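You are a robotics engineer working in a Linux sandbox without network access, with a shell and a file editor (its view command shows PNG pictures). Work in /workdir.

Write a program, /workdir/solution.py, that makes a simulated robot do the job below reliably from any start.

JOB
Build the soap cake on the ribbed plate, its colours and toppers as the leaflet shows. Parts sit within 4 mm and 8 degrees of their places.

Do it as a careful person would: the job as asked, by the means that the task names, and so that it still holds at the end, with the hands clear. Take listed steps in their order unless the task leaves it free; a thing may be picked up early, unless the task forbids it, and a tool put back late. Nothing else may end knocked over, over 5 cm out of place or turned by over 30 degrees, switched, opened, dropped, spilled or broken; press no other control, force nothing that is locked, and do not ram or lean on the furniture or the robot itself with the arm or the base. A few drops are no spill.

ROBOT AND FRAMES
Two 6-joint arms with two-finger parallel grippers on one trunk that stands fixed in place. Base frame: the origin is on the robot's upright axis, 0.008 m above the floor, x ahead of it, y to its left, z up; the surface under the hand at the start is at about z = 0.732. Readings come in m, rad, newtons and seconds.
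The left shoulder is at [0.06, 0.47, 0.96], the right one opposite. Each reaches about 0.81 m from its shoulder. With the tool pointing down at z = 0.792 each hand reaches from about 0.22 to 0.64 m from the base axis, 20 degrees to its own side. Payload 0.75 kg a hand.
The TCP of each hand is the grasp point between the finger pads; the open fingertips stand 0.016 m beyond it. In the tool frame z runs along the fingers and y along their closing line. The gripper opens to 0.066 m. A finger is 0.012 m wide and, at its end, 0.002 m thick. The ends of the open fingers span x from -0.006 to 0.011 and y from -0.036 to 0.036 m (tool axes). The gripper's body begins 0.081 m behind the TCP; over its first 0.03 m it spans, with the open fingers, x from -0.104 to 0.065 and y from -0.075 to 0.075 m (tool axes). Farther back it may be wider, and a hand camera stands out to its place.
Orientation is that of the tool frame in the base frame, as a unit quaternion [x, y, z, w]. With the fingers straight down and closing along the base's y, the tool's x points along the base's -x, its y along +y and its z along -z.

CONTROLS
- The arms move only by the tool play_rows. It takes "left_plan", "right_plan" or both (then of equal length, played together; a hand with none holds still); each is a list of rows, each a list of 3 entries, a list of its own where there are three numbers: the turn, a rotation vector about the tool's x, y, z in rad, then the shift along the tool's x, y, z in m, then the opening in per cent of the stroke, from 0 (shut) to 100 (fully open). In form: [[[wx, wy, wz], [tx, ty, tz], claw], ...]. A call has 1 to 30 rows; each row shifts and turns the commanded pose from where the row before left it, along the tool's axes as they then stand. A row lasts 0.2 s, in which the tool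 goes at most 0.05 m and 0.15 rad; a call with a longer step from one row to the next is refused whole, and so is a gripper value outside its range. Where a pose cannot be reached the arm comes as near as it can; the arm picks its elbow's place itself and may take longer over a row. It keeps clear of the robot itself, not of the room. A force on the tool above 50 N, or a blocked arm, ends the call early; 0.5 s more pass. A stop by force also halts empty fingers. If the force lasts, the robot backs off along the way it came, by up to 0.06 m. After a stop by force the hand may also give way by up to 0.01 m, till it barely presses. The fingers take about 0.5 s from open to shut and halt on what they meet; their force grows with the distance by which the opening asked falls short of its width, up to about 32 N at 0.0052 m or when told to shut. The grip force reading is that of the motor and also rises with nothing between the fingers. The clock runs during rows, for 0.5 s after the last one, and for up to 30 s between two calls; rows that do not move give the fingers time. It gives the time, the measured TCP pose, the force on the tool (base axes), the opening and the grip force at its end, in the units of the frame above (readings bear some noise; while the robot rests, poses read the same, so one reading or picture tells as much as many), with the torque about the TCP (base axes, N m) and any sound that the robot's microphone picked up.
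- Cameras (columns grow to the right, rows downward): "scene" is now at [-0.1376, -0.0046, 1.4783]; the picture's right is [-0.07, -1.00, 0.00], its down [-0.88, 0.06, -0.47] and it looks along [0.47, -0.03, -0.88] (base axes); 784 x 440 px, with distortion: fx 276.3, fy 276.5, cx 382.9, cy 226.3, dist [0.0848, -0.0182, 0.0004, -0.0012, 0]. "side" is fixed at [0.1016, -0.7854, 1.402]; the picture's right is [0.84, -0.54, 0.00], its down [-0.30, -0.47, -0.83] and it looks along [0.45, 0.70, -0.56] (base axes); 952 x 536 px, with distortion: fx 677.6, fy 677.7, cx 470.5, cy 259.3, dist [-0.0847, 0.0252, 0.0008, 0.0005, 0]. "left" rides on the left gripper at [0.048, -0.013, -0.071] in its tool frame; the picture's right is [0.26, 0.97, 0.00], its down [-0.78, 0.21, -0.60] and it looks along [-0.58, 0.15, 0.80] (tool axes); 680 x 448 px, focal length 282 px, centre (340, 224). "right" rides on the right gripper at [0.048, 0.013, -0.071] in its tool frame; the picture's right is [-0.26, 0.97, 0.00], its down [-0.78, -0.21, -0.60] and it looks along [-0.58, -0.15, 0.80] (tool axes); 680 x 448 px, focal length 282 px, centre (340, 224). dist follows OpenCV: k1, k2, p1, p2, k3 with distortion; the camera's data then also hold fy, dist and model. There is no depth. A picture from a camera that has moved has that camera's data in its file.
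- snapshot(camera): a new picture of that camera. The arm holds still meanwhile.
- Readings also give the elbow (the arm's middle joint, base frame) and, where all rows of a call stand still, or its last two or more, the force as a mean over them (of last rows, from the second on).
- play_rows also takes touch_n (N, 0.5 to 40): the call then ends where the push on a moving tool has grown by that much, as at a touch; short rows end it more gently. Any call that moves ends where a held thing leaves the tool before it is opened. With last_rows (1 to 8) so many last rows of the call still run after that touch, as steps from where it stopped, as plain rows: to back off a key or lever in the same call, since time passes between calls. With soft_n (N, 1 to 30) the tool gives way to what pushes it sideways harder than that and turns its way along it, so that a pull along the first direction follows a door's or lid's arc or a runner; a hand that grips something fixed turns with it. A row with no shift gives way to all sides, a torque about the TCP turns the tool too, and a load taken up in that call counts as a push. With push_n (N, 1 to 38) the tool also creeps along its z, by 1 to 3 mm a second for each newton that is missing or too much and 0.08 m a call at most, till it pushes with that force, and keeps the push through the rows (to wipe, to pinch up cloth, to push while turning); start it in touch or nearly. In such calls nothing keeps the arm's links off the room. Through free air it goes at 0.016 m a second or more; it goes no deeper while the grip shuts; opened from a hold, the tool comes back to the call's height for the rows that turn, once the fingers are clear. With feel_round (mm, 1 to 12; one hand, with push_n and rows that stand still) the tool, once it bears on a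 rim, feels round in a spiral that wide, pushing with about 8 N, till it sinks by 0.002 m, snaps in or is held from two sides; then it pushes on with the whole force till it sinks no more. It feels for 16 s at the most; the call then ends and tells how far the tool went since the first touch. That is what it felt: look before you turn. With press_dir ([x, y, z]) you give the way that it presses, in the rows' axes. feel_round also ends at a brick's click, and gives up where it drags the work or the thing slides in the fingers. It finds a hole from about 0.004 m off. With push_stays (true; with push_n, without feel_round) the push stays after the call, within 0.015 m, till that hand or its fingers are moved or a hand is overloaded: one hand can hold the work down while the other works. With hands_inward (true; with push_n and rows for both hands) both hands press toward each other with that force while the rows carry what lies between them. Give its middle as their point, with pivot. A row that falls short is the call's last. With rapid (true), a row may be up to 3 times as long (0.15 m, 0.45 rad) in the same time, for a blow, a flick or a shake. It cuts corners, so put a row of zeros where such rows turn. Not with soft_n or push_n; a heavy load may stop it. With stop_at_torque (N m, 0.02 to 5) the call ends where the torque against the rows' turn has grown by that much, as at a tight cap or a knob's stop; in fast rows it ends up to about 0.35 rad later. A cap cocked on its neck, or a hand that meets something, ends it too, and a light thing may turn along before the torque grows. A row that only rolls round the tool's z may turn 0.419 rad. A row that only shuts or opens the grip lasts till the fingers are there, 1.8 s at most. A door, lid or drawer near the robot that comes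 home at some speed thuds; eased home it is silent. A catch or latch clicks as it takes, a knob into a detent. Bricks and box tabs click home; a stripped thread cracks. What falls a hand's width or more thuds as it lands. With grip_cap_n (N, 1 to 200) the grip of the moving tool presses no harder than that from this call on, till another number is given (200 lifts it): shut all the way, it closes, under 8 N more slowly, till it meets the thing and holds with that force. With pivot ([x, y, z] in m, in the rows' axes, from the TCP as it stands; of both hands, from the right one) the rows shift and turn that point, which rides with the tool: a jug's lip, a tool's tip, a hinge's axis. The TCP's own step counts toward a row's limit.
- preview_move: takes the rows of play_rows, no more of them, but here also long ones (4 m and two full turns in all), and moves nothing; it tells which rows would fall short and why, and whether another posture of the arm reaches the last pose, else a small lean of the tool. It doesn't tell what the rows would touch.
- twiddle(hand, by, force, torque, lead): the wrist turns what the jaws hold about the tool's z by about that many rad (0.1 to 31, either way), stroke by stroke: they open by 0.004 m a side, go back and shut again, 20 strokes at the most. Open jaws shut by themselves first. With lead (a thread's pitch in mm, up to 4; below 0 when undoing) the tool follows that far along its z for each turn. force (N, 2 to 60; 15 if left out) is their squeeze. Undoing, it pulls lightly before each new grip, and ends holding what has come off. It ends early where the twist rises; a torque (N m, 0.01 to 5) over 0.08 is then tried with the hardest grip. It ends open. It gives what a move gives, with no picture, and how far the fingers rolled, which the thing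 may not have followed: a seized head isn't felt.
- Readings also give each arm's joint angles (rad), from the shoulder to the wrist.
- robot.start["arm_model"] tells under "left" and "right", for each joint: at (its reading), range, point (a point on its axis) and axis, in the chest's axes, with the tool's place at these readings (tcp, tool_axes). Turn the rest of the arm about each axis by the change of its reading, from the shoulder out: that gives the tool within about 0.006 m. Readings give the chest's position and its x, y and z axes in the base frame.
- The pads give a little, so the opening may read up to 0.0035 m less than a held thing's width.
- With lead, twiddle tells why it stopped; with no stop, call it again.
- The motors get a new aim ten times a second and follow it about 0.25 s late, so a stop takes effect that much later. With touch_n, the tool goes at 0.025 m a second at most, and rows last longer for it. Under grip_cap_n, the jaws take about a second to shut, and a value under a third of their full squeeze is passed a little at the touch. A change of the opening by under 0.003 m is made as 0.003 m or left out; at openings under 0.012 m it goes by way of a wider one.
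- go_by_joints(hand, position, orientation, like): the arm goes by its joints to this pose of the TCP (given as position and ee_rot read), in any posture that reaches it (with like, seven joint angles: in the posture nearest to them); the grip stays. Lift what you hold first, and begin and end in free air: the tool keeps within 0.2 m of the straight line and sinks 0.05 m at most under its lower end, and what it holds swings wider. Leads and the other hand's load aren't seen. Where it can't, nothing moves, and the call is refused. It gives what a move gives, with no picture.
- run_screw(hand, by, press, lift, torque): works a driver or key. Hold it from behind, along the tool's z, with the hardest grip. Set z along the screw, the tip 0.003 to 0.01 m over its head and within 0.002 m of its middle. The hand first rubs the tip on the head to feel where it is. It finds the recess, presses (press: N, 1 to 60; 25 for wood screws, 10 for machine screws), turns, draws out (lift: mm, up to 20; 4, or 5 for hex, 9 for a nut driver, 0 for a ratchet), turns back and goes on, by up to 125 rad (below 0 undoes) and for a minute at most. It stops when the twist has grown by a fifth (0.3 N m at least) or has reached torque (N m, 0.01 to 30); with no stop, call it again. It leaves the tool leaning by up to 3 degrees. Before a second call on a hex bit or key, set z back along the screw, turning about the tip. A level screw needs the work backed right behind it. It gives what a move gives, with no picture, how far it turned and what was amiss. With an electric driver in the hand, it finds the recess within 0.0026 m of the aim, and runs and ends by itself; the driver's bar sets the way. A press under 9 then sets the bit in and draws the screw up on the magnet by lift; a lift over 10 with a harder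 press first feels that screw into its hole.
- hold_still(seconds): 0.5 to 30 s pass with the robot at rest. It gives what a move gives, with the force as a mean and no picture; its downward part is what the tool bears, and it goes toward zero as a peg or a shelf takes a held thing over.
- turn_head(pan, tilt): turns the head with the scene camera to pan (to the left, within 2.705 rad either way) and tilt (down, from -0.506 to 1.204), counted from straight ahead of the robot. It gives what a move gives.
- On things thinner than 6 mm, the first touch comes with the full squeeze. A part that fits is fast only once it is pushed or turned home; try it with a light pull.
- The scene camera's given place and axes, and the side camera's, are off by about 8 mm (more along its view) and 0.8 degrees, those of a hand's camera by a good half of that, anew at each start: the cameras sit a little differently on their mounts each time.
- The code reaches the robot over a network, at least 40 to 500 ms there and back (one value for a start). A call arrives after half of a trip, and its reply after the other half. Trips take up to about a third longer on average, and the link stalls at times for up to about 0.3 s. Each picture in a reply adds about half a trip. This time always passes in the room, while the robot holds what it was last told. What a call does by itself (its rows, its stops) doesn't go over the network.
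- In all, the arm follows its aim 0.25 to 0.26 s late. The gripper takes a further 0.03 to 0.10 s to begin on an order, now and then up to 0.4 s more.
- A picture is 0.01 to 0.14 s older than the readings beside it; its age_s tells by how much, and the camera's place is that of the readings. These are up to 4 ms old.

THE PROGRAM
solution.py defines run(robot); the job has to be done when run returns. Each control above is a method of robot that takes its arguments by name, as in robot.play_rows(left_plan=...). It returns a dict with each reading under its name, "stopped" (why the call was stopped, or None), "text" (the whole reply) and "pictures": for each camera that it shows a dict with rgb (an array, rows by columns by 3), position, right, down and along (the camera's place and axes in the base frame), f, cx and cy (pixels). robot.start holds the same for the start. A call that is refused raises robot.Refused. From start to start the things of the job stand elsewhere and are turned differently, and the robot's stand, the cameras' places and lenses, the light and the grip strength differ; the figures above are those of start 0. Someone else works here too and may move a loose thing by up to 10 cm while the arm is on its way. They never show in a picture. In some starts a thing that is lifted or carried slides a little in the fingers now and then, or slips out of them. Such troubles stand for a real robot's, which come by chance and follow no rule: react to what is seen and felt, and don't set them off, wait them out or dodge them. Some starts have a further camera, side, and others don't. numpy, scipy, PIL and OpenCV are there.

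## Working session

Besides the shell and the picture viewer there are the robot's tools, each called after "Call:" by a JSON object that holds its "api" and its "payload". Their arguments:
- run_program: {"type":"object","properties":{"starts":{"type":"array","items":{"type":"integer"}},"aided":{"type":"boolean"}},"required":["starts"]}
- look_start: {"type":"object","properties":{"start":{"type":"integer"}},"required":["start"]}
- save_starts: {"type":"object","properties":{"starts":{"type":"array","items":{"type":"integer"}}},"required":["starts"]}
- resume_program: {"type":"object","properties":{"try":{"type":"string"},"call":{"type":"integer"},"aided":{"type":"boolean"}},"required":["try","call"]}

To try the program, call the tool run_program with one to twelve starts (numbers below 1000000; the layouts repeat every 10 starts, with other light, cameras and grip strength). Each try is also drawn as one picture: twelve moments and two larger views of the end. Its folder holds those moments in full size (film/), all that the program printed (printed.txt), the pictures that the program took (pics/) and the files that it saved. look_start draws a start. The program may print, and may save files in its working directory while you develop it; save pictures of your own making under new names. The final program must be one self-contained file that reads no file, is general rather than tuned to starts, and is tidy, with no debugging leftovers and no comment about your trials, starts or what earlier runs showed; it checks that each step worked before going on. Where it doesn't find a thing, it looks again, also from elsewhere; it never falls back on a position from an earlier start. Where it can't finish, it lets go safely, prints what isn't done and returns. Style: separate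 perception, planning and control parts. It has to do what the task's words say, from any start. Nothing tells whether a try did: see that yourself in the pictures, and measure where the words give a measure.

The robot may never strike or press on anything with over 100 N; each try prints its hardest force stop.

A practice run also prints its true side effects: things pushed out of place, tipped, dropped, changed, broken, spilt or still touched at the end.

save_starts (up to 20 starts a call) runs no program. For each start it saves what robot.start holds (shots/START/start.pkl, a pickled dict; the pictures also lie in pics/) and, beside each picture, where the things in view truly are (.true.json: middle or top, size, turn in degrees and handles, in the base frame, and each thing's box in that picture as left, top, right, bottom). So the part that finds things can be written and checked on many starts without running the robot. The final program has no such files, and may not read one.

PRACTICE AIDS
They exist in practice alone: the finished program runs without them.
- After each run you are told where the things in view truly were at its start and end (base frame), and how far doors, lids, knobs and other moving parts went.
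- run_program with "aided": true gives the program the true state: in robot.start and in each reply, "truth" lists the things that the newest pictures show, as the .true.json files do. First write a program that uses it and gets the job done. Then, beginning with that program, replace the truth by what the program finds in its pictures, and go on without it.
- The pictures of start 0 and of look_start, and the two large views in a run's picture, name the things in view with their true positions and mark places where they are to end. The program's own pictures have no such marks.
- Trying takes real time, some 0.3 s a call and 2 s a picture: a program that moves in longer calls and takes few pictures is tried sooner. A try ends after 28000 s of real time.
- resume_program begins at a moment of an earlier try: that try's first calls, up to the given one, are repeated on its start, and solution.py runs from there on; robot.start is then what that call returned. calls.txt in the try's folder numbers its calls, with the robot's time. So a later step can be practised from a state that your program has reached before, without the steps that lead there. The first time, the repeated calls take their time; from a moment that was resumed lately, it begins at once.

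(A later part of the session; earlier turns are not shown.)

```bash
cd /workdir && cat src/30_fitting.py src/35_calibration.py
```

```text
# =============================================================================
# Perception: pictures, and laying shapes on them
# =============================================================================

COLOURS = {  # hue in degrees, and the range of saturation, under white light
    "white": (40, 0, 0.03), "pink": (338, 0.2, 0.33), "red": (350, 0.5, 0.75),
    "purple": (258, 0.22, 0.42), "yellow": (50, 0.4, 0.65), "green": (90, 0.23, 0.42),
    "brown": (23, 0.24, 0.42),
}


def tint_of(rgb):
    """Hue and saturation as one complex number."""
    return (rgb @ np.exp(2j * np.pi / 3 * np.arange(3)).astype(np.complex64)) / (rgb.max(-1) + 6)


def unlikeness(tint, hue, least, most):
    aligned = tint * np.complex64(np.exp(-1j * hue * DEG))
    return np.abs(aligned - aligned.real.clip(least, most))


def camera_pose(picture):
    pose = shift(picture["position"])
    axes = np.column_stack([picture["right"], picture["down"], picture["along"]])
    pose[:3, :3] = Rotation.from_matrix(axes).as_matrix()
    return pose


class Camera:
    """A camera without distortion in a known pose; a hand's camera unless told otherwise."""

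    def __init__(self, pose, f=282, centre=(340, 224), size=(680, 448), fingers=None):
        self.pose, self.f, self.centre, self.size = pose, f, np.subtract(centre, 0.5), np.array(size)
        self.fingers = [fingers] if fingers else []

    @property
    def eye(self):
        return self.pose[:3, 3]

    def project(self, points):
        local = (points - self.eye) @ self.pose[:3, :3]
        return local[..., :2] / np.maximum(local[..., 2:], 2 * MM) * self.f + self.centre

    def rays(self, pixels):
        flat = (np.asarray(pixels, float) - self.centre) / self.f
        return flat @ self.pose[:3, :2].T + self.pose[:3, 2]

    def on_level(self, pixels, height):
        rays = self.rays(pixels)
        return self.eye + rays * (height - self.eye[2]) / np.minimum(rays[..., 2:], -1e-3)

    def frames(self, pixels, border=3):
        return ((pixels > border) & (pixels < self.size - 1 - border)).all(-1)

    def shows(self, points, others=(), margin=2 * MM):
        shown = self.frames(self.project(points))
        for other in [*self.fingers, *others]:
            shown[shown] = ~other.hides(self.eye, points[shown], margin)
        return shown


class View(Camera):
    """A picture, freed of distortion and colour cast."""

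    def __init__(self, picture, pose, light=None, fingers=None):
        self.raw = np.asarray(picture["rgb"])
        super().__init__(pose, picture["f"], (picture["cx"], picture["cy"]), self.raw.shape[1::-1],
                         fingers)
        if "dist" in picture:
            lens, plain = (np.array([[self.f, 0, self.centre[0]], [0, fy, self.centre[1]],
                                     [0, 0, 1]]) for fy in (picture["fy"], self.f))
            self.raw = cv2.undistort(self.raw, lens, np.array(picture["dist"]), None, plain)
        if light is not None:
            self.balance(light)

    def balance(self, light):
        """Light is how white things and the table look to this camera."""
        self.light = white, table = np.array(light, np.float32)
        gains = white.max() / white
        self.rgb = cv2.GaussianBlur(np.minimum(self.raw * gains, 255), (0, 0), 0.7)
        tint = tint_of(table * gains)
        self.colours = {**COLOURS, "table": (np.angle(tint) / DEG, abs(tint), 2 * abs(tint))}

    def measure_light(self, middle, radius):
        """Balance the colours on a stretch of table that has the white plate in it."""
        spots = np.random.default_rng(0).uniform(-radius, radius, (6000, 3)) * [1, 1, 0] + middle
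        column, row = self.project(spots[self.shows(spots, margin=6 * MM)]).round().astype(int).T
        seen = cv2.blur(self.raw, (3, 3))[row, column].astype(float)
        if len(seen) < 300:
            raise Trouble("the table is out of view")
        level, blue = seen.min(1), seen[:, 2] - seen[:, 0]
        table = np.median(seen[blue >= np.percentile(blue, 40)], axis=0)
        white = seen[level >= (table.min() + 2 * np.percentile(level, 99)) / 3]
        unclipped = white[white.max(1) <= max(240, np.percentile(white.max(1), 40))]
        self.balance([np.median(unclipped / unclipped.mean(1)[:, None], 0) * white.mean(), table])

    @cached_property
    def labels(self):
        """Where each colour shows."""
        tint = tint_of(self.rgb)
        nearest = np.argmin([unlikeness(tint, *look) for look in self.colours.values()], axis=0)
        level = self.rgb.max(2)
        table = np.median(np.r_[level[nearest == len(COLOURS)], 150])
        clear = (level * (1 + 2 * abs(tint)) > 0.5 * table) & ~self.mask(self.fingers)
        return {colour: (nearest == i) & clear for i, colour in enumerate(self.colours)}

    def sample(self, pixels):
        pixels = pixels.astype(np.float32).reshape(len(pixels), -1, 2)
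        return cv2.remap(self.rgb, pixels, None, cv2.INTER_CUBIC, borderMode=cv2.BORDER_REPLICATE)

    def outlines(self, thing):
        return [cv2.convexHull(self.project(carry(thing.pose, solid.corners)).astype(np.float32))
                for solid in thing.shape.solids]

    def mask(self, things, grow=0):
        mask = np.zeros(self.size[::-1], np.uint8)
        for thing in things:
            if ((thing.corners - self.eye) @ self.pose[:3, 2]).max() > 10 * MM:
                for outline in self.outlines(thing):
                    cv2.fillConvexPoly(mask, outline.round().astype(np.int32), 1)
        return cv2.dilate(mask, None, iterations=grow) > 0


def doubt(tilt, yaw, across, up):
    """Covariance of a pose, from degrees and millimetres."""
    return np.diag(np.r_[np.array([tilt, tilt, yaw]) * DEG, np.array([across, across, up]) * MM]) ** 2


def find_edges(view, pixels, normals, signs, colour, reach):
    """How far along each normal the wanted edge lies, in pixels; NaN where there is none."""
    steps = np.arange(-np.ceil(reach.max()) - 2, np.ceil(reach.max()) + 2.1, 0.5)
    line = view.sample(pixels[:, None] + normals[:, None] * steps[:, None]).clip(0)
    change = line[:, 2:] - line[:, :-2]
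    slope = length(change - 0.6 * change.mean(2, keepdims=True))
    before, peak, after = slope[:, 2:-4], slope[:, 3:-3], slope[:, 4:-2]
    look = view.colours[colour]
    like = (1 - unlikeness(tint_of(line), *look) / (0.25 + 0.5 * look[1])).clip(0)
    inner, outer, light = like[:, :-8], like[:, 8:], np.log(line.max(2) + 10)
    contrast = np.choose(signs[:, None], [(inner - outer - 0.15) * inner,
                                          light[:, :-8] - light[:, 8:] - 0.08,
                                          (inner + outer > 1.5) * (peak - 2.0)])
    steps = steps[4:-4]
    score = np.sqrt(contrast.clip(0) * peak) * (peak >= before) * (peak > after)
    score *= (1.5 - (steps / reach[:, None]) ** 2) * (np.abs(steps) <= reach[:, None])
    best = np.arange(len(pixels)), score.argmax(1)
    bend = np.minimum(before[best] - 2 * peak[best] + after[best], -1e-6)
    offset = steps[best[1]] + 0.25 * (before[best] - after[best]) / bend
    return np.where(score[best] > 0, offset, np.nan)


def match_edges(view, thing, others, reach):
    """Points on a thing's edges, with their pull on it, their miss and its usual size."""
    edges = thing.shape.edges_from(carry(inv(thing.pose), view.eye))
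    points = carry(thing.pose, edges["point"])
    nearer = points + 3 * MM * unit(view.eye - points)
    shown = view.shows(nearer, [other for other in others if other is not thing], 1.0 * MM)
    edges, points = edges[shown], points[shown]
    if not shown.any():
        return points, points, np.zeros(0), np.zeros(0), np.zeros(0)
    pixels = view.project(points)
    along, outward = (view.project(carry(thing.pose, edges["point"] + 1e-4 * unit(edges[way])))
                      - pixels for way in ("along", "outward"))
    normals = unit(along[:, ::-1] * [1, -1])
    normals *= np.where((normals * outward).sum(1, keepdims=True) < 0, -1, 1)
    zoom = view.f / ((points - view.eye) @ view.pose[:3, 2])
    noise = np.hypot(0.35, edges["rough"] * zoom)
    miss = find_edges(view, pixels, normals, edges["sign"], thing.colour, reach + 2 * noise)
    recede = -(normals * (pixels - view.centre)).sum(1) / view.f
    pull = np.column_stack([normals, recede]) @ view.pose[:3, :3].T * zoom[:, None]
    return points, pull, miss, noise, edges["sign"]


@dataclass
class Fit:
    support: float          # share of the edge points in view that lie on an edge
    count: int              # how many those are
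    closeness: float        # a finer measure of the same, to choose between like poses
    hole: float             # the same share for the hole's rim alone; 1 if it is out of view
    doubt: np.ndarray

    @property
    def good(self):
        return self.support > 0.55 and self.count >= 12


def fit(views, things, others, prior, reach=6):
    """Move things, as one body, till their edges lie on those of the pictures."""
    pivot, poses = things[0].centre, [thing.pose for thing in things]
    stiffness, moved = inv(prior), np.zeros(6)
    for reach in np.r_[np.geomspace(reach, 1.5, 3 + int(reach) // 3), 1.5]:
        matches = [match_edges(view, thing, others, reach) for view in views for thing in things]
        points, pull, miss, noise, signs = (np.concatenate(part) for part in zip(*matches))
        rates = np.hstack([np.cross(points - pivot - moved[3:], pull), pull])
        found, miss, step = np.isfinite(miss), np.nan_to_num(miss), np.zeros(6)
        for _ in range(4):
            rest = (miss - rates @ step) / (0.4 * reach + 2 * noise)
            weighted = rates.T * found / (2 * noise * (1 + rest ** 2)) ** 2
            sureness = weighted @ rates + stiffness
            step = np.linalg.solve(sureness, weighted @ miss - stiffness @ moved)
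        moved += step
        for thing, pose in zip(things, poses):
            thing.pose = about(pivot, twist(moved)) @ pose
    close = found * (1 - ((miss - rates @ step) / (0.5 + 2 * noise)) ** 2).clip(0)
    close, rim = close[signs != CREASE], close[signs == SHADE] > 0
    count, shown = np.count_nonzero(close), max(len(close), 1)
    return Fit(count / shown, count, close.sum() / shown, rim.mean() if len(rim) > 5 else 1.0,
               inv(sureness))


def slide(view, thing, evidence, reach):
    """Where near its place in the picture a thing's silhouette covers the evidence best.

    Evidence is 1 for the thing's colour, -1 for the table and 0 for what tells nothing.
    Gives the pixel of the thing's centre, and a score of at most 1.
    """
    outlines = view.outlines(thing)
    low, high = np.vstack(outlines).min((0, 1)), np.vstack(outlines).max((0, 1))
    zoom = 32 / np.sqrt(np.prod(high - low))
    inside = np.zeros(np.ceil((high - low) * zoom + 12).astype(int)[::-1], np.float32)
    for outline in outlines:
        cv2.fillConvexPoly(inside, (((outline - low) * zoom + 6) * 16).astype(np.int32), 1, shift=4)
    around = cv2.dilate(inside, None, iterations=5) - cv2.dilate(inside, None)
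    room = int(reach * zoom) + 1
    crop = np.column_stack([np.eye(2) * zoom, 6 + room - low * zoom])
    patch = cv2.warpAffine(evidence, crop, [n + 2 * room for n in inside.shape[::-1]])
    scores = (cv2.matchTemplate(patch, inside, cv2.TM_CCORR)
              - cv2.matchTemplate(patch.clip(0), around, cv2.TM_CCORR))
    _, score, _, best = cv2.minMaxLoc(scores)
    return view.project(thing.centre) + (np.array(best) - room) / zoom, score / inside.sum()


# =============================================================================
# Perception: where the hands truly are
# =============================================================================

@dataclass
class Sighting:
    """The plate, or the hand's own fingers, as a hand camera saw it in one posture."""
    model: ArmModel
    q: np.ndarray
    view: View
    thing: Thing
    doubt: np.ndarray

    def __post_init__(self):
        self.in_camera = inv(self.view.pose) @ self.thing.pose
        self.weight = np.linalg.cholesky(inv(self.doubt)).T
        self.torque = self.model.gravity(self.q)


def plate_evidence(view, plate):
    rib = int(6 * MM * view.f / length(plate.centre - view.eye)) + 1
    white = cv2.morphologyEx(view.labels["white"].astype(np.float32), cv2.MORPH_CLOSE, None,
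                             iterations=rib)
    return white - (1 - white) * view.labels["table"]


def sight_plate(model, q, view, plate):
    """Find the plate in a picture whose camera may be turned by some degrees."""
    evidence, tries = plate_evidence(view, plate), []
    for farther in (0, -0.07, 0.07):
        thing = Thing(plate.shape, "white", shift((plate.centre - view.eye) * farther) @ plate.pose)
        for reach in (55, 15):
            ray = view.rays(slide(view, thing, evidence, reach)[0])
            swing = np.r_[np.cross(unit(thing.centre - view.eye), unit(ray)), 0, 0, 0]
            thing.pose = about(view.eye, twist(swing)) @ thing.pose
        fit([view], [thing], [], doubt(3, 8, 10, 10), 12)
        tries.append((fit([view], [thing], [], doubt(8, 8, 30, 30), 5), thing))
    result, thing = max(tries, key=lambda pair: pair[0].count)
    if result.support > 0.6 and result.count > 150:
        return Sighting(model, q, view, thing, result.doubt + doubt(0.1, 0.1, 0.4, 0.4))
    return None


def sight_fingers(model, q, view):
    shape = view.fingers.pop().shape
    view.pose = model.camera(q)
    thing = Thing(shape, "white", model.tool(q))
    result = fit([view], [thing], [], doubt(0.4, 0.8, 2, 2), 10)
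    if result.good:
        return Sighting(model, q, view, thing, result.doubt + doubt(0.2, 0.2, 0.15, 0.3))
    return None


def calibrate(models, sightings, plate_pose):
    """Set the arms' errors; give the plate's pose, the kit's scale and each sighting's misfit."""
    first_guess = np.r_[plate_pose[:3, 3], heading(plate_pose[:, 0]), 1]

    def unpack(x):
        *place, yaw, scale = first_guess + x[:5] * [0.05, 0.05, 0.03, 0.3, 0.08]
        errors = dict(zip(models, x[5:].reshape(len(models), -1) * ERROR_SPREAD))
        return shift(place) @ turn(2, yaw), scale, errors

    def misfits(x):
        plate, scale, errors = unpack(x)
        seen, wanted = [], []
        for sighting in sightings:
            model, relative = sighting.model, sighting.in_camera.copy()
            if sighting.thing.shape.name == "plate":
                relative[:3, 3] *= scale
                seen.append(model.camera(sighting.q, errors[model], sighting.torque) @ relative)
                wanted.append(plate)
            else:
                seen.append(sighting.thing.pose @ model.camera_in_tool(errors[model]) @ relative)
                wanted.append(sighting.thing.pose)
        seen, wanted = np.array(seen), np.array(wanted)
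        turns = Rotation.from_matrix((seen @ inv(wanted))[:, :3, :3]).as_rotvec()
        misses = np.hstack([turns, (seen - wanted)[:, :3, 3]])
        return np.array([sighting.weight @ miss for sighting, miss in zip(sightings, misses)])

    x, trust = np.zeros(5 + len(models) * len(ERROR_SPREAD)), 1
    for _ in range(3):
        x = least_squares(lambda x: np.r_[(misfits(x) * trust).ravel(), x], x, method="lm",
                          ftol=1e-3).x
        trust = 1 / np.hypot(1, length(misfits(x))[:, None] / 5)
    plate, scale, errors = unpack(x)
    for model in models:
        model.errors = errors[model]
    return plate, scale, length(misfits(x))
```

```bash
cd /workdir && cat src/40_survey.py src/45_leaflet.py
```

```text
# =============================================================================
# Perception: what lies where
# =============================================================================

PARTS = {"pink": ["wedge", "rose"], "purple": ["wedge"], "yellow": ["wedge"], "green": ["wedge"],
         "brown": ["core"], "red": ["berry"], "white": ["swirl"]}
RACKS = ["rack of 4", "rack of 5"]
WORK_AREA = np.array([[0.12, -0.9], [1.05, 0.9]])
WORK_MIDDLE = np.array([0.48, 0, 0.735])    # roughly; the true level is measured


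def blobs(mask, least=6):
    """Patches of a mask, the largest first, each as its pixels."""
    count, index, stats, _ = cv2.connectedComponentsWithStats(mask.astype(np.uint8))
    for number in sorted(range(1, count), key=lambda n: -stats[n, 4]):
        left, top, width, height, area = stats[number]
        if area >= least:
            patch = index[top:top + height, left:left + width] == number
            yield np.argwhere(patch)[:, ::-1] + [left, top]


def table_outline(view):
    table = cv2.morphologyEx(view.labels["table"].astype(np.uint8), cv2.MORPH_OPEN, None)
    return cv2.convexHull(next(blobs(table), np.zeros((1, 2))).astype(np.int32))[:, 0]


def covered_table(view):
    """Where something stands before the table, within the table's outline."""
    within = cv2.fillConvexPoly(np.zeros(view.size[::-1], np.uint8), table_outline(view), 1)
    return cv2.erode(within, None, iterations=3) > view.labels["table"]


def move_to_pixel(thing, view, pixel):
    thing.pose = shift(view.on_level(pixel, thing.centre[2]) - thing.centre) @ thing.pose


def stand_on(thing, eye, level):
    """Give a thing of unknown size the size at which it stands on the table; returns the factor."""
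    factor = (eye[2] - level) / (eye[2] - thing.pose[2, 3])
    thing.shape = thing.shape.scaled(factor)
    thing.pose = shift((thing.pose[:3, 3] - eye) * (factor - 1)) @ thing.pose
    return factor


def find_leaflet(view, level):
    """The leaflet, from the largest notch in the table's outline."""
    white = cv2.morphologyEx(view.labels["white"].astype(np.uint8), cv2.MORPH_CLOSE, None)
    sheets = cv2.morphologyEx(white * covered_table(view), cv2.MORPH_OPEN, None)
    for pixels in islice(blobs(sheets, 300), 3):
        def border(axis, pick, keep):
            at = np.unique(pixels[:, axis])[keep]
            return siegelslopes([pick(pixels[pixels[:, axis] == a, 1 - axis]) for a in at], at)

        slope, start = border(0, max, slice(5, -5))
        sides = border(1, min, slice(1, -3)), border(1, max, slice(1, -3))
        ends = [np.linalg.solve([[-slope, 1], [1, -lean]], [start, at]) for lean, at in sides]
        left, right = view.on_level(np.add(ends, [[-0.5, 0.5], [0.5, 0.5]]), level)
        if 0.28 < length(left - right) < 0.65:
            pose = shift((left + right) / 2) @ turn(2, heading(left - right) - np.pi / 2)
            leaflet = Thing(leaflet_shape(length(left - right)), "white", pose)
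            if fit([view], [leaflet], [], doubt(2, 2, 5, 3), 5).support > 0.3:
                return leaflet
    return None


class World:
    """All that is known of the table."""

    def __init__(self):
        self.scale, self.level = 1.0, WORK_MIDDLE[2]
        self.shapes = kit_shapes(self.scale)
        self.plate = Thing(self.shapes["plate"], "white", shift(WORK_MIDDLE))
        self.leaflet = None
        self.table = None       # corners of the part of the table top that the head sees
        self.loose = []         # parts that are not yet in their places, and the racks
        self.built = {}         # the part in each filled place

    def rescale(self, factor):
        self.scale *= factor
        self.shapes = kit_shapes(self.scale)
        self.plate.shape = self.shapes["plate"]

    @property
    def cake(self):
        return [self.plate, *self.built.values()]

    @property
    def things(self):
        return [*self.cake, *self.loose] + ([self.leaflet] if self.leaflet else [])

    def table_spots(self, spacing, inset=0.05):
        """A grid of points on the table top."""
        spots = np.array(list(product(*(np.arange(*span, spacing) for span in WORK_AREA.T),
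                                      [self.level])))
        edges = ConvexHull(self.table[:, :2]).equations
        return spots[(spots[:, :2] @ edges[:, :2].T + edges[:, 2]).max(1) < -inset]

    def others(self, thing):
        return [other for other in self.things if other is not thing]

    def forget(self, thing):
        self.loose = [other for other in self.loose if other is not thing]
        self.built = {place: part for place, part in self.built.items() if part is not thing}

    def move_cake(self, plate_pose):
        move = plate_pose @ inv(self.plate.pose)
        for thing in self.cake:
            thing.pose = move @ thing.pose

    def follow_cake(self, view, prior, reach, held=()):
        """Refine the cake's pose from a picture; keep the old one if they do not match."""
        before = self.plate.pose
        firm = [thing for thing in self.cake if thing.shape.name not in HEADS]
        result = fit([view], firm, [*self.things, *held], prior, reach)
        if not result.good:
            self.move_cake(before)
        return result

    def find_cake(self, view):
        """Look for the plate, with what stands on it, anywhere in a picture."""
        before, tries = self.plate.pose, []
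        evidence = plate_evidence(view, self.plate)
        for part in self.built.values():
            evidence[view.labels[part.colour]] = 1
        evidence[(evidence > 0) & ~covered_table(view)] = 0
        whole = Shape("cake", [Solid(carry(inv(before), thing.corners)) for thing in self.cake], [])
        probe = Thing(whole, "white", before)
        for reach in (250, 20):
            move_to_pixel(probe, view, slide(view, probe, evidence, reach)[0])
        turns = np.arange(0, 360 if self.built else 45, 11.25) * DEG
        for yaw in turns:
            self.move_cake(probe.pose @ turn(2, yaw))
            result = self.follow_cake(view, doubt(0.5, 8, 15, 25 if self.leaflet is None else 3), 7)
            tries.append((result.closeness * result.good, self.plate.pose))
        closeness, pose = max(tries, key=lambda pair: pair[0])
        if not self.built:
            pose = pose @ turn(2, wrap(heading(pose[:, 0]), np.pi / 4) - heading(pose[:, 0]))
        self.move_cake(pose if closeness else before)
        return closeness > 0

    def grounds(self, view, pixel, above):
        """Heights of the surfaces on which a thing seen at this pixel could stand."""
        spot = view.on_level(pixel, self.level + above)
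        inside = (spot[:2] > WORK_AREA[0]).all() and (spot[:2] < WORK_AREA[1]).all()
        levels = [self.level] if inside and view.shows(spot[None], self.things, -MM)[0] else []
        for thing in self.things:
            if thing is not self.leaflet and thing.shape.name not in HEADS:
                top = thing.corners[:, 2].max()
                spot = view.on_level(pixel, top + above)
                if (thing.distance(spot - (above + 2 * MM) * Z) < 3 * MM
                        and view.shows(spot[None], self.things, -MM)[0]
                        and all(abs(top - level) > 4 * MM for level in levels)):
                    levels.append(top)
        return levels

    def recognise(self, view, colour, pixels, evidence):
        """The thing that explains a patch of colour best, if any does."""
        middle, guesses = pixels.mean(0), []
        for name in PARTS[colour] + (RACKS if colour == "brown" else []):
            shape = self.shapes[name]
            for level in self.grounds(view, middle, shape.height * 0.45):
                spot = view.on_level(middle, level + shape.height * 0.45)
                zoom = view.f / ((spot - view.eye) @ view.pose[:3, 2])
                if not 0.4 < len(pixels) / (shape.radius * shape.height * zoom ** 2) < 15:
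                    continue
                reach = np.ptp(pixels, axis=0).max() / 2 + 3
                for face, poses in enumerate(shape.rests(36 if name in RACKS else 18)):
                    things = [Thing(shape, colour, shift([*spot[:2], level]) @ pose) for pose in poses]
                    slid = [(*slide(view, thing, evidence, reach), face, thing) for thing in things]
                    guesses += sorted(slid, key=lambda guess: -guess[1])[:1 if face else 3]
        enough = max([0.45] + [score - 0.2 for _, score, _, _ in guesses])
        best, best_worth = None, 0
        for pixel, score, face, thing in guesses:
            if score >= enough:
                move_to_pixel(thing, view, pixel)
                result = self.settle(view, thing, 5 * MM * view.f / length(thing.centre - view.eye))
                worth = result.closeness + score + 0.3 * result.hole + 0.5 * thing.seen_from * (face == 0)
                worth -= 0.1 * (thing.corners[:, 2].min() > self.level + 5 * MM)
                if result.good and worth > best_worth:
                    best, best_worth = thing, worth
        return best

    def settle(self, view, thing, reach):
        """Fit a thing that lies at rest, letting it tilt only where the picture asks for that."""
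        if thing.shape.name in RACKS:
            result = fit([view], [thing], self.things, doubt(0.3, 5, 20, 20), reach + 4)
            stand_on(thing, view.eye, self.level)
        else:
            lying = thing.shape.name in HEADS and tilt_of(thing.pose) > 20 * DEG
            perched = thing.corners[:, 2].min() > self.level + 4 * MM
            prior = doubt(8 if perched else 4 if lying else 0.3, 12, 5, 4 if perched else 1.2)
            result = fit([view], [thing], self.things, prior, reach + 2)
        thing.seen_from = length(thing.centre - view.eye)
        return result

    def presence(self, view, thing):
        """Share of a thing's place in the picture that has its colour; None if it is hidden."""
        corners = thing.shape.solids[0].corners
        mix = np.random.default_rng(0).dirichlet(np.full(len(corners), 2 / len(corners)), 60)
        points = carry(thing.pose, mix @ corners)
        points = points[view.shows(points, self.others(thing), 0)]
        column, row = view.project(points).round().astype(int).T
        counts = {colour: label[row, column].sum() for colour, label in view.labels.items()}
        return counts[thing.colour] / sum(counts.values()) if sum(counts.values()) > 40 else None

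    def review(self, view):
        """Check the known things against a picture, and add those that are new in it."""
        doubtful = []
        for thing in [*self.built.values(), *self.loose]:
            presence, distance = self.presence(view, thing), length(thing.centre - view.eye)
            if presence is None or distance > (0.35 if view.fingers else 2):
                continue
            if presence < 0.25:
                self.forget(thing)
            elif thing in self.loose and (presence < 0.6 or distance < max(thing.seen_from, 0.22)):
                kept = replace(thing)
                result = self.settle(view, thing, 5 * MM * view.f / distance)
                if result.support < 0.75 or result.hole < 0.4 or kept.seen_from > 0.4 > distance:
                    self.forget(thing)
                    doubtful.append(thing if result.good else kept)
        self.discover(view)
        self.loose += [thing for thing in doubtful
                       if not any(other.colour == thing.colour and other.distance(thing.centre) < 0.01
                                  for other in self.loose)]

    def discover(self, view):
        for colour in PARTS:
            explains = [thing for thing in self.things if colour in (thing.colour, "white")]
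            fresh = view.labels[colour] & ~view.mask(explains, grow=1)
            fresh = cv2.morphologyEx(fresh.astype(np.uint8), cv2.MORPH_OPEN, None)
            bridged = cv2.dilate(fresh * np.uint8(colour != "white"), None, iterations=6)
            for pixels in blobs(fresh | (bridged & view.labels["white"]), 9):
                for _ in range(3):
                    pixels = pixels[fresh[pixels[:, 1], pixels[:, 0]] > 0]
                    evidence = fresh.astype(np.float32) - view.labels["table"]
                    thing = len(pixels) >= 9 and self.recognise(view, colour, pixels, evidence)
                    if not thing:
                        break
                    fresh[view.mask([thing], grow=2)] = 0
                    self.add(thing, view)

    def add(self, thing, view):
        """Take in a newly seen thing, unless a closer look has shown another in its spot."""
        rivals = [other for other in self.things
                  if min(other.distance(thing.centre), thing.distance(other.centre)) < 3 * MM]
        too_far = bool(view.fingers) and thing.seen_from > 0.45
        if not too_far and all(other in self.loose and other.seen_from > 0.8 * thing.seen_from
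                               for other in rivals):
            self.loose = [other for other in self.loose if other not in rivals] + [thing]


# =============================================================================
# Perception: reading the leaflet
# =============================================================================

@dataclass(frozen=True)
class Place:
    """A place in the cake. Slots count leftward from the far one; None is the middle."""
    colour: str
    name: str
    slot: int | None

    @property
    def kind(self):
        return self.colour, self.name

    def __str__(self):
        where = "the middle" if self.slot is None else f"slot {self.slot}"
        return f"the {self.colour} {self.name} in {where}"


class LeafletReader:
    """Collects, from one picture or several, the colours of the steps and of the top view."""

    def __init__(self):
        panels = [np.array([x, y]) for y in PANEL_ROWS[:3] for x in PANEL_COLUMNS[1:]]
        self.spots = {("step", n): panel - ICON_INSET for n, panel in enumerate(panels[1:9])}
        for slot in range(8):
            for what, radius, aside in (("topper", 0.7, 0), ("inner", 0.45, 0),
                                        ("left", 0.88, 0.26), ("right", 0.88, -0.26)):
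                angle = (slot + aside) * np.pi / 4
                way = np.array([-np.sin(angle), np.cos(angle)])
                self.spots[what, slot] = TOP_VIEW + TOP_VIEW_RADIUS * radius * way
        self.tints = {}

    def unread(self, leaflet):
        """The spots that are still to be read, and where they are."""
        names = [name for name in self.spots if name not in self.tints]
        spots = np.reshape([self.spots[name] for name in names], (-1, 2))
        return names, carry(leaflet.pose, on_sheet(spots, np.ptp(leaflet.shape.corners[:, 1])))

    def read(self, view, world):
        leaflet, others = world.leaflet, world.others(world.leaflet)
        before = leaflet.pose
        if fit([view], [leaflet], others, doubt(2, 2, 8, 8), 8).support < 0.45:
            leaflet.pose = before
            return
        names, points = self.unread(leaflet)
        patches = points[:, None] + on_sheet(ring(8)[:, :2], 1.5 * MM) @ leaflet.pose[:3, :3].T
        tints = tint_of(np.median(view.sample(view.project(patches)), axis=1))
        self.tints.update(compress(zip(names, tints), view.shows(points, others, 6 * MM)))

    def colour_of(self, spots, choices):
        tints = np.array([self.tints[spot] for spot in spots])
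        return min(choices, key=lambda colour: np.median(unlikeness(tints, *COLOURS[colour])))

    def steps(self):
        """The places that each step fills; None unless steps and top view agree."""
        if len(self.tints) < len(self.spots):
            return None
        soaps = [colour for colour, names in PARTS.items() if "wedge" in names]
        places = []
        for slot in range(8):
            body = self.colour_of([(what, slot) for what in ("inner", "left", "right")], soaps)
            top = self.colour_of([("topper", slot)], ["white", "red"])
            places += [Place(body, "wedge", slot), Place(top, PARTS[top][0], slot)]
        places += [Place("brown", "core", None), Place("pink", "rose", None)]
        steps = []
        for number in range(8):
            colour = self.colour_of([("step", number)], PARTS)
            alike = [place for place in places if place.colour == colour]
            steps.append([place for place in alike if place.name == alike[0].name])
            places = [place for place in places if place not in steps[-1]]
        return None if places else steps
```

```bash
cd /workdir && cat src/50_planning.py
```

```text
# =============================================================================
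# Planning: places, grasps and clearances
# =============================================================================

RELAY_COST = 6.0        # of setting a part down on the way and taking it anew
PLATFORM = Thing(Shape("platform", [box((-0.4, 0.185), (-0.62, 0.62), (0, 0.838))]
                       + [box((-0.02, 0.14), (y - 0.08, y + 0.08), (0, 1.02)) for y in (-0.47, 0.47)],
                       []), "white", np.eye(4))


def carrier_of(place, world):
    """The thing that a place is on; None if that is not there yet."""
    if place.name not in HEADS:
        return world.plate
    return next((part for other, part in world.built.items()
                 if other.slot == place.slot and other.name not in HEADS), None)


def seat_of(place, world):
    """The pose of a part that sits in its place."""
    size = world.scale * MM
    carrier = carrier_of(place, world)
    if place.name in HEADS:
        return carrier.pose @ shift((carrier.shape.height - PEG["height"] * size) * Z)
    floor = carrier.pose @ shift(PLATE["floor"] * size * Z)
    if place.name == "wedge":
        return floor @ turn(2, place.slot * np.pi / 4) @ shift(WEDGE["hole_at"] * size * X)
    return floor


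def socket_depth(place, world):
    """How far a part goes down from where it could first catch on an edge."""
    depths = {"wedge": PLATE["rim"] - PLATE["floor"], "core": WEDGE["height"]}
    return depths.get(place.name, PEG["height"]) * world.scale * MM


@cache
def hand_points():
    """Points on the shut hand, the way each moves as it opens, and the room each should have."""
    def grid(*spans):
        return np.array(list(product(*(np.linspace(*span) for span in spans)))) * MM

    blade, root = finger_solids(0)[:2]
    up = np.r_[np.linspace(0, 0.45, 10), 0.6, 0.8][:, None, None]
    finger = np.vstack([*(blade.corners[:4] * (1 - up) + blade.corners[4:] * up), root.corners,
                        grid((-10, 10, 2), (40, 40, 1), (-40, -40, 1))])
    body = np.vstack([grid((40, 68, 3), (-28, 28, 4), (-90, -60, 2)),         # camera
                      grid((-25, 25, 3), (-75, 75, 7), (-68, -68, 1)),        # rail
                      grid((-110, -45, 4), (-25, 25, 3), (-76, -76, 1)),      # bracket
                      grid((-110, -110, 1), (-25, 25, 2), (-135, -105, 2)),
                      *(ring(6) * 0.045 + z * Z for z in (-0.14, -0.2))])     # wrist
    points = np.vstack([finger, finger * [1, -1, 1], body])
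    opens = np.outer(np.repeat([0.5, -0.5, 0], [len(finger), len(finger), len(body)]), Y)
    return points, opens, np.interp(PAD[2] - points[:, 2], [0.015, 0.075], [0.5 * MM, 6 * MM])


def gaps(points, things, level):
    """Distance of points from the table and from things, as far as that is small."""
    flat = points.reshape(-1, 3)
    gap = np.minimum(flat[:, 2] - level, 0.03)
    for thing in [*things, PLATFORM]:
        corners = thing.corners
        near = np.flatnonzero(flat[:, 2] < corners[:, 2].max() + 0.03)
        near = near[((flat[near] > corners.min(0) - 0.03) & (flat[near] < corners.max(0) + 0.03)).all(1)]
        gap[near] = np.minimum(gap[near], thing.distance(flat[near]))
    return gap.reshape(points.shape[:-1])


def spare_room(tools, openings, things, level, load=()):
    """For each tool pose, the hand's least distance from anything, beyond what it needs."""
    points, opens, needed = hand_points()
    points = points + opens * np.reshape(openings, (-1, 1, 1))
    turned, places = np.swapaxes(tools[:, :3, :3], 1, 2), tools[:, None, :3, 3]
    room = (gaps(points @ turned + places, things, level) - needed).min(1)
    return np.minimum(room, gaps(load @ turned + places, things, level).min(1)) if len(load) else room


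def posture_cost(q):
    """How awkward postures are; infinite for those that the arm cannot take."""
    elbow, forearm, wrist, roll = np.moveaxis(q[..., 2:], -1, 0)
    cost = ((0.6 - elbow).clip(0) / 0.2) ** 2 + ((0.55 - wrist).clip(0) / 0.2) ** 2
    cost += 0.15 * forearm ** 2 + 0.05 * roll ** 2 + ((wrist - 1.7).clip(0) / 0.3) ** 2
    folded = (wrist > 1.55) & (np.abs(roll) > 2.2)
    within = ((q > JOINT_MIN + 0.06) & (q < JOINT_MAX - 0.06)).all(-1)
    return np.where(within & (wrist > 0.32) & ~folded, cost, np.inf)


@dataclass(eq=False)
class Grasp:
    pose: np.ndarray        # of the tool, in the part's frame
    width: float
    family: tuple           # grasps of one family differ only by their lean
    lean: int               # degrees from the part's axis; positive puts the camera low
    cost: float


def grasps_of(shape, scale):
    size, grasps = scale * MM, []

    def add(family, bearing, tip, width, lean, cost, skew=0, beyond=0):
        pose = about(tip, turn(2, bearing) @ turn(0, skew * DEG)) @ tool_pose(tip, 0, lean * DEG)
        grasps.append(Grasp(pose @ shift(beyond * Z), width, (family, bearing, skew), lean, cost))

    if shape.name in HEADS:
        radius, height = max(HEADS[shape.name])
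        height = 19 if shape.name == "berry" else height
        for lean in range(-100, 101, 10):
            add(0, 0, height * size * Z, 2 * radius * size, lean, 0, beyond=3 * MM)
        return grasps
    for lean in range(-170, 181, 10):
        cost = (np.sin((lean - 10) * DEG) / 0.6) ** 2
        if shape.name == "core":
            height = shape.height / 2 + (shape.height / 2 - 9 * MM) * np.cos(lean * DEG)
            add(0, 0, height * Z, 2 * CORE["radius"] * size, lean, cost)
            continue
        middle = ((WEDGE["inner"] + WEDGE["outer"]) / 2 - WEDGE["hole_at"]) * size * X
        width = (WEDGE["outer"] - WEDGE["inner"]) * size
        tip = middle + (shape.height / 2 + 7 * size * np.cos(lean * DEG)) * Z
        for bearing in (np.pi / 2, -np.pi / 2):
            for skew in (0, 6, -6) if abs(lean) <= 50 else (0,):
                add(0, bearing, tip, width, lean, cost + abs(skew) / 6, skew)
                if abs(lean) <= 50:
                    add(1, bearing, middle + (shape.height - 10 * MM) * Z, width, lean,
                        cost + abs(skew) / 6 + 1, skew)
            for face in shape.undersides[2:4]:
                far = shape.corners[np.argmin(shape.corners @ face)] * [1, 1, 0]
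                across = np.ptp(shape.corners @ face)
                add(2, bearing + heading(face), far + face * across / 2 + tip[2] * Z, across, lean,
                    cost + 1.5)
    return grasps


def nearest_grasp(grasps, shape, in_hand):
    """Which of the grasps is most like the way a part sits in the hand."""
    axes = slice(0, 3) if shape.period else slice(2, 3)
    return int(np.argmin([np.linalg.norm(grasp.pose[axes, :3] - in_hand[:3, axes].T)
                          + 10 * length(inv(grasp.pose)[:3, 3] - in_hand[:3, 3]) for grasp in grasps]))


def opening_for(width, taking):
    return np.minimum(width + (18 if taking else 8) * MM, STROKE)


# =============================================================================
# Planning: which hand takes a part how, and where it sets it down
# =============================================================================

@dataclass
class Stand:
    """A hand at a part, to take it or to set it down."""
    side: str
    grasp: Grasp
    tool: np.ndarray
    q: np.ndarray
    cost: float


class Stands:
    """All the ways in which either hand can hold a part that is in one of some poses."""

    def __init__(self, models, shape, grasps, poses, taking):
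        spins = turn(2, np.arange(0, 1 if shape.period else 360, 15) * DEG)
        holds = spins[:, None] @ np.array([grasp.pose for grasp in grasps])
        slopes = np.einsum("pi,sgij->psgj", poses[:, 2, :3], holds[..., :3, 1:3])
        level = np.abs(slopes[..., 0]) < (0.4 if shape.period else 0.14)
        pose, spin, grasp = np.nonzero(level & (slopes[..., 1] < -0.6))
        tools = poses[pose] @ holds[spin, grasp]
        q = np.array([model.postures(tools) for model in models])
        cost = posture_cost(q) + np.array([each.cost for each in grasps])[grasp] / 2
        cost += (0.8 + tools[:, 2, 2]).clip(0) * 8
        self.arm, kept = np.nonzero(np.isfinite(cost))
        self.pose, self.grasp, self.tool = pose[kept], grasp[kept], tools[kept]
        self.q, self.cost = q[self.arm, kept], cost[self.arm, kept]
        self.hold = self.arm * len(grasps) + self.grasp
        self.opening = opening_for(np.array([each.width for each in grasps]), taking)[self.grasp]
        self.unchecked = np.ones(len(kept), bool)

    def check(self, chosen, things, level):
        """Add the cost of tight room to the chosen ones; tells whether that changed anything."""
        chosen = np.flatnonzero(chosen & self.unchecked)
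        room = spare_room(self.tool[chosen], self.opening[chosen], things, level)
        tight = (1 - room / (5 * MM)).clip(0)
        self.cost[chosen] += np.where(room < -2 * MM, np.inf, 2 * tight ** 2 + 8 * (room < 0))
        self.unchecked[chosen] = False
        return len(chosen) > 0


def least(count, index, values):
    result = np.full(count, np.inf)
    np.minimum.at(result, index, values)
    return result


class Transfer:
    """The cheapest chain of grasps that brings a part to its seat, by way of the table if need be."""

    def __init__(self, models, world, thing, seat, shunned):
        self.models, self.world, self.thing, self.shunned = models, world, thing, shunned
        self.others = world.others(thing)
        self.grasps = grasps_of(thing.shape, world.scale)
        self.holds = len(models) * len(self.grasps)
        self.leans = np.array([grasp.lean for grasp in self.grasps])
        self.goal = self.stands(np.zeros((0, 4, 4)) if seat is None else seat[None], taking=False)
        self.goal.check(True, self.others, world.level)
        if thing.shape.name in HEADS:       # the camera has to look in under the head at the peg
            self.goal.cost += (30 - self.leans[self.goal.grasp]).clip(0, 45) * 0.2
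        self.finish = least(self.holds, self.goal.hold, self.goal.cost)

    def stands(self, poses, taking):
        stands = Stands(self.models, self.thing.shape, self.grasps, poses, taking)
        for side, q in self.shunned:
            same_arm = stands.arm == [model.side for model in self.models].index(side)
            stands.cost += 3 * same_arm * (np.abs(stands.q - q).max(1, initial=0) < 0.15)
        return stands

    @cached_property
    def relay_poses(self):
        """Ways to lie on free spots of the table, and what speaks against each."""
        world, shape = self.world, self.thing.shape
        spots = world.table_spots(0.02)
        reach = np.array([length((spots - model.shoulder)[:, :2]) for model in self.models])
        room = np.min([other.distance(spots + 8 * MM * Z) for other in [*self.others, PLATFORM]], 0)
        cost = ((shape.radius + 0.04 - room).clip(0) / 0.025) ** 2
        cost += 2 * length(spots - self.thing.centre) + 2 * length(spots - world.plate.centre)
        cost[(room < 0.9 * shape.radius + 0.006) | (reach.min(0) > 0.66)] = np.inf
        rank = cost + 8 * (reach.max(0) - 0.6).clip(0, 0.15)
        rests = np.concatenate(shape.rests(16))
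        poses, costs = [np.zeros((0, 4, 4))], [[]]
        while len(poses) <= 14 and np.isfinite(rank.min()):
            best = rank.argmin()
            poses.append(shift(spots[best]) @ rests)
            costs.append(cost[best] + (tilt_of(rests) > 0.1))
            rank[length(spots - spots[best]) < 0.07] = np.inf
        return np.concatenate(poses), np.concatenate(costs)

    @cached_property
    def relay(self):
        return self.stands(self.relay_poses[0], taking=True)

    @cached_property
    def tipping(self):
        """Cost of holding a part one way and setting it down as if held in another."""
        families = [grasp.family for grasp in self.grasps]
        family = np.array([families.index(each) for each in families])
        tip = np.abs(wrap(self.leans - self.leans[:, None], 360))
        allowed = (family == family[:, None]) & (tip <= (0 if self.thing.shape.name in HEADS else 20))
        same_arm = np.kron(np.eye(len(self.models)), allowed) > 0
        return np.where(same_arm, np.tile(tip * 0.25, (len(self.models),) * 2), np.inf)

    def chain(self, first):
        """The best hold to begin with, given what each costs; its total; the first relay stand."""
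        direct = first + self.finish
        if direct.min() <= first.min() + RELAY_COST + 2:
            return direct.argmin(), direct.min(), None
        relay, spot_costs = self.relay, self.relay_poses[1]
        for _ in range(60):
            holding, layers = self.finish, []
            for _ in range(3):
                lying = least(len(spot_costs), relay.pose, relay.cost + holding[relay.hold])
                if not len(self.goal.cost):
                    lying[:] = 0
                putting = relay.cost + (lying + spot_costs)[relay.pose] + RELAY_COST
                layers.append((holding, putting))
                holding = np.minimum(holding, (least(self.holds, relay.hold, putting)
                                               + self.tipping).min(1))
            total, start = (first + holding).min(), (first + holding).argmin()
            hold, stops = start, []
            for fewer, putting in reversed(layers):
                if holding[hold] < fewer[hold]:
                    stops.append((putting + self.tipping[hold, relay.hold]).argmin())
                    there = relay.pose == relay.pose[stops[-1]]
                    hold = relay.hold[there][(relay.cost + fewer[relay.hold])[there].argmin()]
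                holding = fewer
            if not relay.check(np.isin(relay.pose, relay.pose[stops]), self.others, self.world.level):
                return start, total, stops[0] if stops else None
        return 0, np.inf, None

    def stand(self, stands, index, hold, cost):
        return Stand(self.models[stands.arm[index]].side, self.grasps[hold % len(self.grasps)],
                     stands.tool[index], stands.q[index], cost)

    def ways_to_take(self, thing):
        start = self.stands(thing.pose[None], taking=True)
        start.check(True, self.world.others(thing), self.world.level)
        return start, least(self.holds, start.hold, start.cost)

    def take(self):
        """How to take the part from where it lies; None if no chain leads on from there."""
        start, costs = self.ways_to_take(self.thing)
        hold, total, _ = self.chain(costs)
        if np.isinf(total):
            return None
        return self.stand(start, np.where(start.hold == hold, start.cost, np.inf).argmin(), hold, total)

    def put(self, side, in_hand):
        """Where to take the held part next, and whether that is its seat."""
        first = np.full(self.holds, np.inf)
        arm = [model.side for model in self.models].index(side)
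        first[arm * len(self.grasps) + nearest_grasp(self.grasps, self.thing.shape, in_hand)] = 0
        hold, total, stop = self.chain(first)
        if np.isinf(total):
            return None, False
        if stop is not None:
            return self.stand(self.relay, stop, hold, total), False
        index = np.where(self.goal.hold == hold, self.goal.cost, np.inf).argmin()
        return self.stand(self.goal, index, hold, total), True


def release_pose(place, world):
    """Where a part is let go: toppers drop the last bit, so the fingers stay off the cake."""
    return seat_of(place, world) @ shift((3 * MM if place.name in HEADS else 0) * Z)


def pair_up(models, world, parts, places):
    """Parts with places, in the pairing that needs the fewest relays, the hardest place first."""
    transfers = [Transfer(models, world, parts[0], release_pose(place, world), []) for place in places]
    takes = [transfers[0].ways_to_take(part)[1] for part in parts]
    costs = np.array([[min((take + transfer.finish).min(), 3 * RELAY_COST)
                       - 30 * (length(part.centre - seat_of(place, world)[:3, 3]) < 0.036)
                       for place, transfer in zip(places, transfers)]
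                      for part, take in zip(parts, takes)])
    pairs = sorted(zip(*linear_sum_assignment(costs)), key=lambda pair: -transfers[pair[1]].finish.min())
    return [(parts[i], places[j]) for i, j in pairs]


# =============================================================================
# Planning: viewpoints and routes
# =============================================================================

def viewpoints(model, world, targets, distances, rng, leans=(0, 45)):
    """Safe postures, chosen by chance, from which the hand's camera looks at one of the targets."""
    count = 1500
    tools = tool_pose(PAD, rng.uniform(-np.pi, np.pi, count), rng.uniform(*leans, count) * DEG,
                      rng.normal(0, 1.2, count))
    rays = unit(np.outer(rng.uniform(-0.35, -0.2, count), X) + 0.15 * model.outward * Y + Z)
    aims = tools @ shift(model.mount[:3, 3] + rays * rng.uniform(*distances, (count, 1)))
    tools = shift(rng.choice(targets, count) - aims[:, :3, 3]) @ tools
    q = model.postures(tools)
    easy = np.flatnonzero(posture_cost(q) < 1)[:300]
    return q[easy[spare_room(tools[easy], STROKE, world.things, world.level + 0.075) > 0.02]]


def varied_viewpoints(model, world, count, rng):
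    """Postures that look at the plate and differ as much as they can, in a short tour."""
    q = viewpoints(model, world, [world.plate.centre], (0.21, 0.36), rng)
    chosen = [q[0]] if len(q) else []
    while 0 < len(chosen) < count:
        apart = length((q[:, None] - chosen) * [4, 3, 3, 1.5, 2, 1]).min(1)
        chosen.append(q[apart.argmax()])
    return sorted(chosen, key=lambda posture: posture[5] + posture[3])


def best_viewpoint(models, world, points, weights, within, rng, leans=(0, 45)):
    """The arm and posture that see the most of some points from nearer than `within`."""
    best, best_worth = None, 0
    for model in models:
        for q in viewpoints(model, world, points, (0.6 * within, 0.9 * within), rng, leans)[:40]:
            camera = Camera(model.camera(q), fingers=Thing(OPEN_FINGERS, "white", model.tool(q)))
            near = length(points - camera.eye) < within
            seen = camera.shows(points[near], world.things, 0)
            worth = weights[near][seen].sum() * (1 - 0.1 * posture_cost(q))
            if worth > best_worth:
                best, best_worth = (model.side, q), worth
    return best


def route(model, start, goal, opening, things, level, load=()):
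    """Postures from one to another, arching up and drawing in as far as is needed to stay clear."""
    share = np.linspace(0, 1, 25)[:, None]
    bump, tries = np.sin(np.pi * share) ** 0.7, []
    for lift, draw in ((0, 0), (0.05, 0), (0.12, 0), (0.22, 0), (0.15, 0.2), (0.25, 0.45), (0.4, 0.6)):
        path = start + (goal - start) * share + bump * [0, -lift - draw, 1.3 * draw, 0, 0, 0]
        tools = np.array([model.tool(q) for q in path])
        room = spare_room(tools, opening, things, level + 0.04, load)
        short = np.minimum(0.015, np.linspace(room[0], room[-1], len(room))) - room
        tries.append((short.max(), path[1:]))
        if short.max() < 2 * MM:
            break
    return min(tries, key=lambda pair: pair[0])[1]
```

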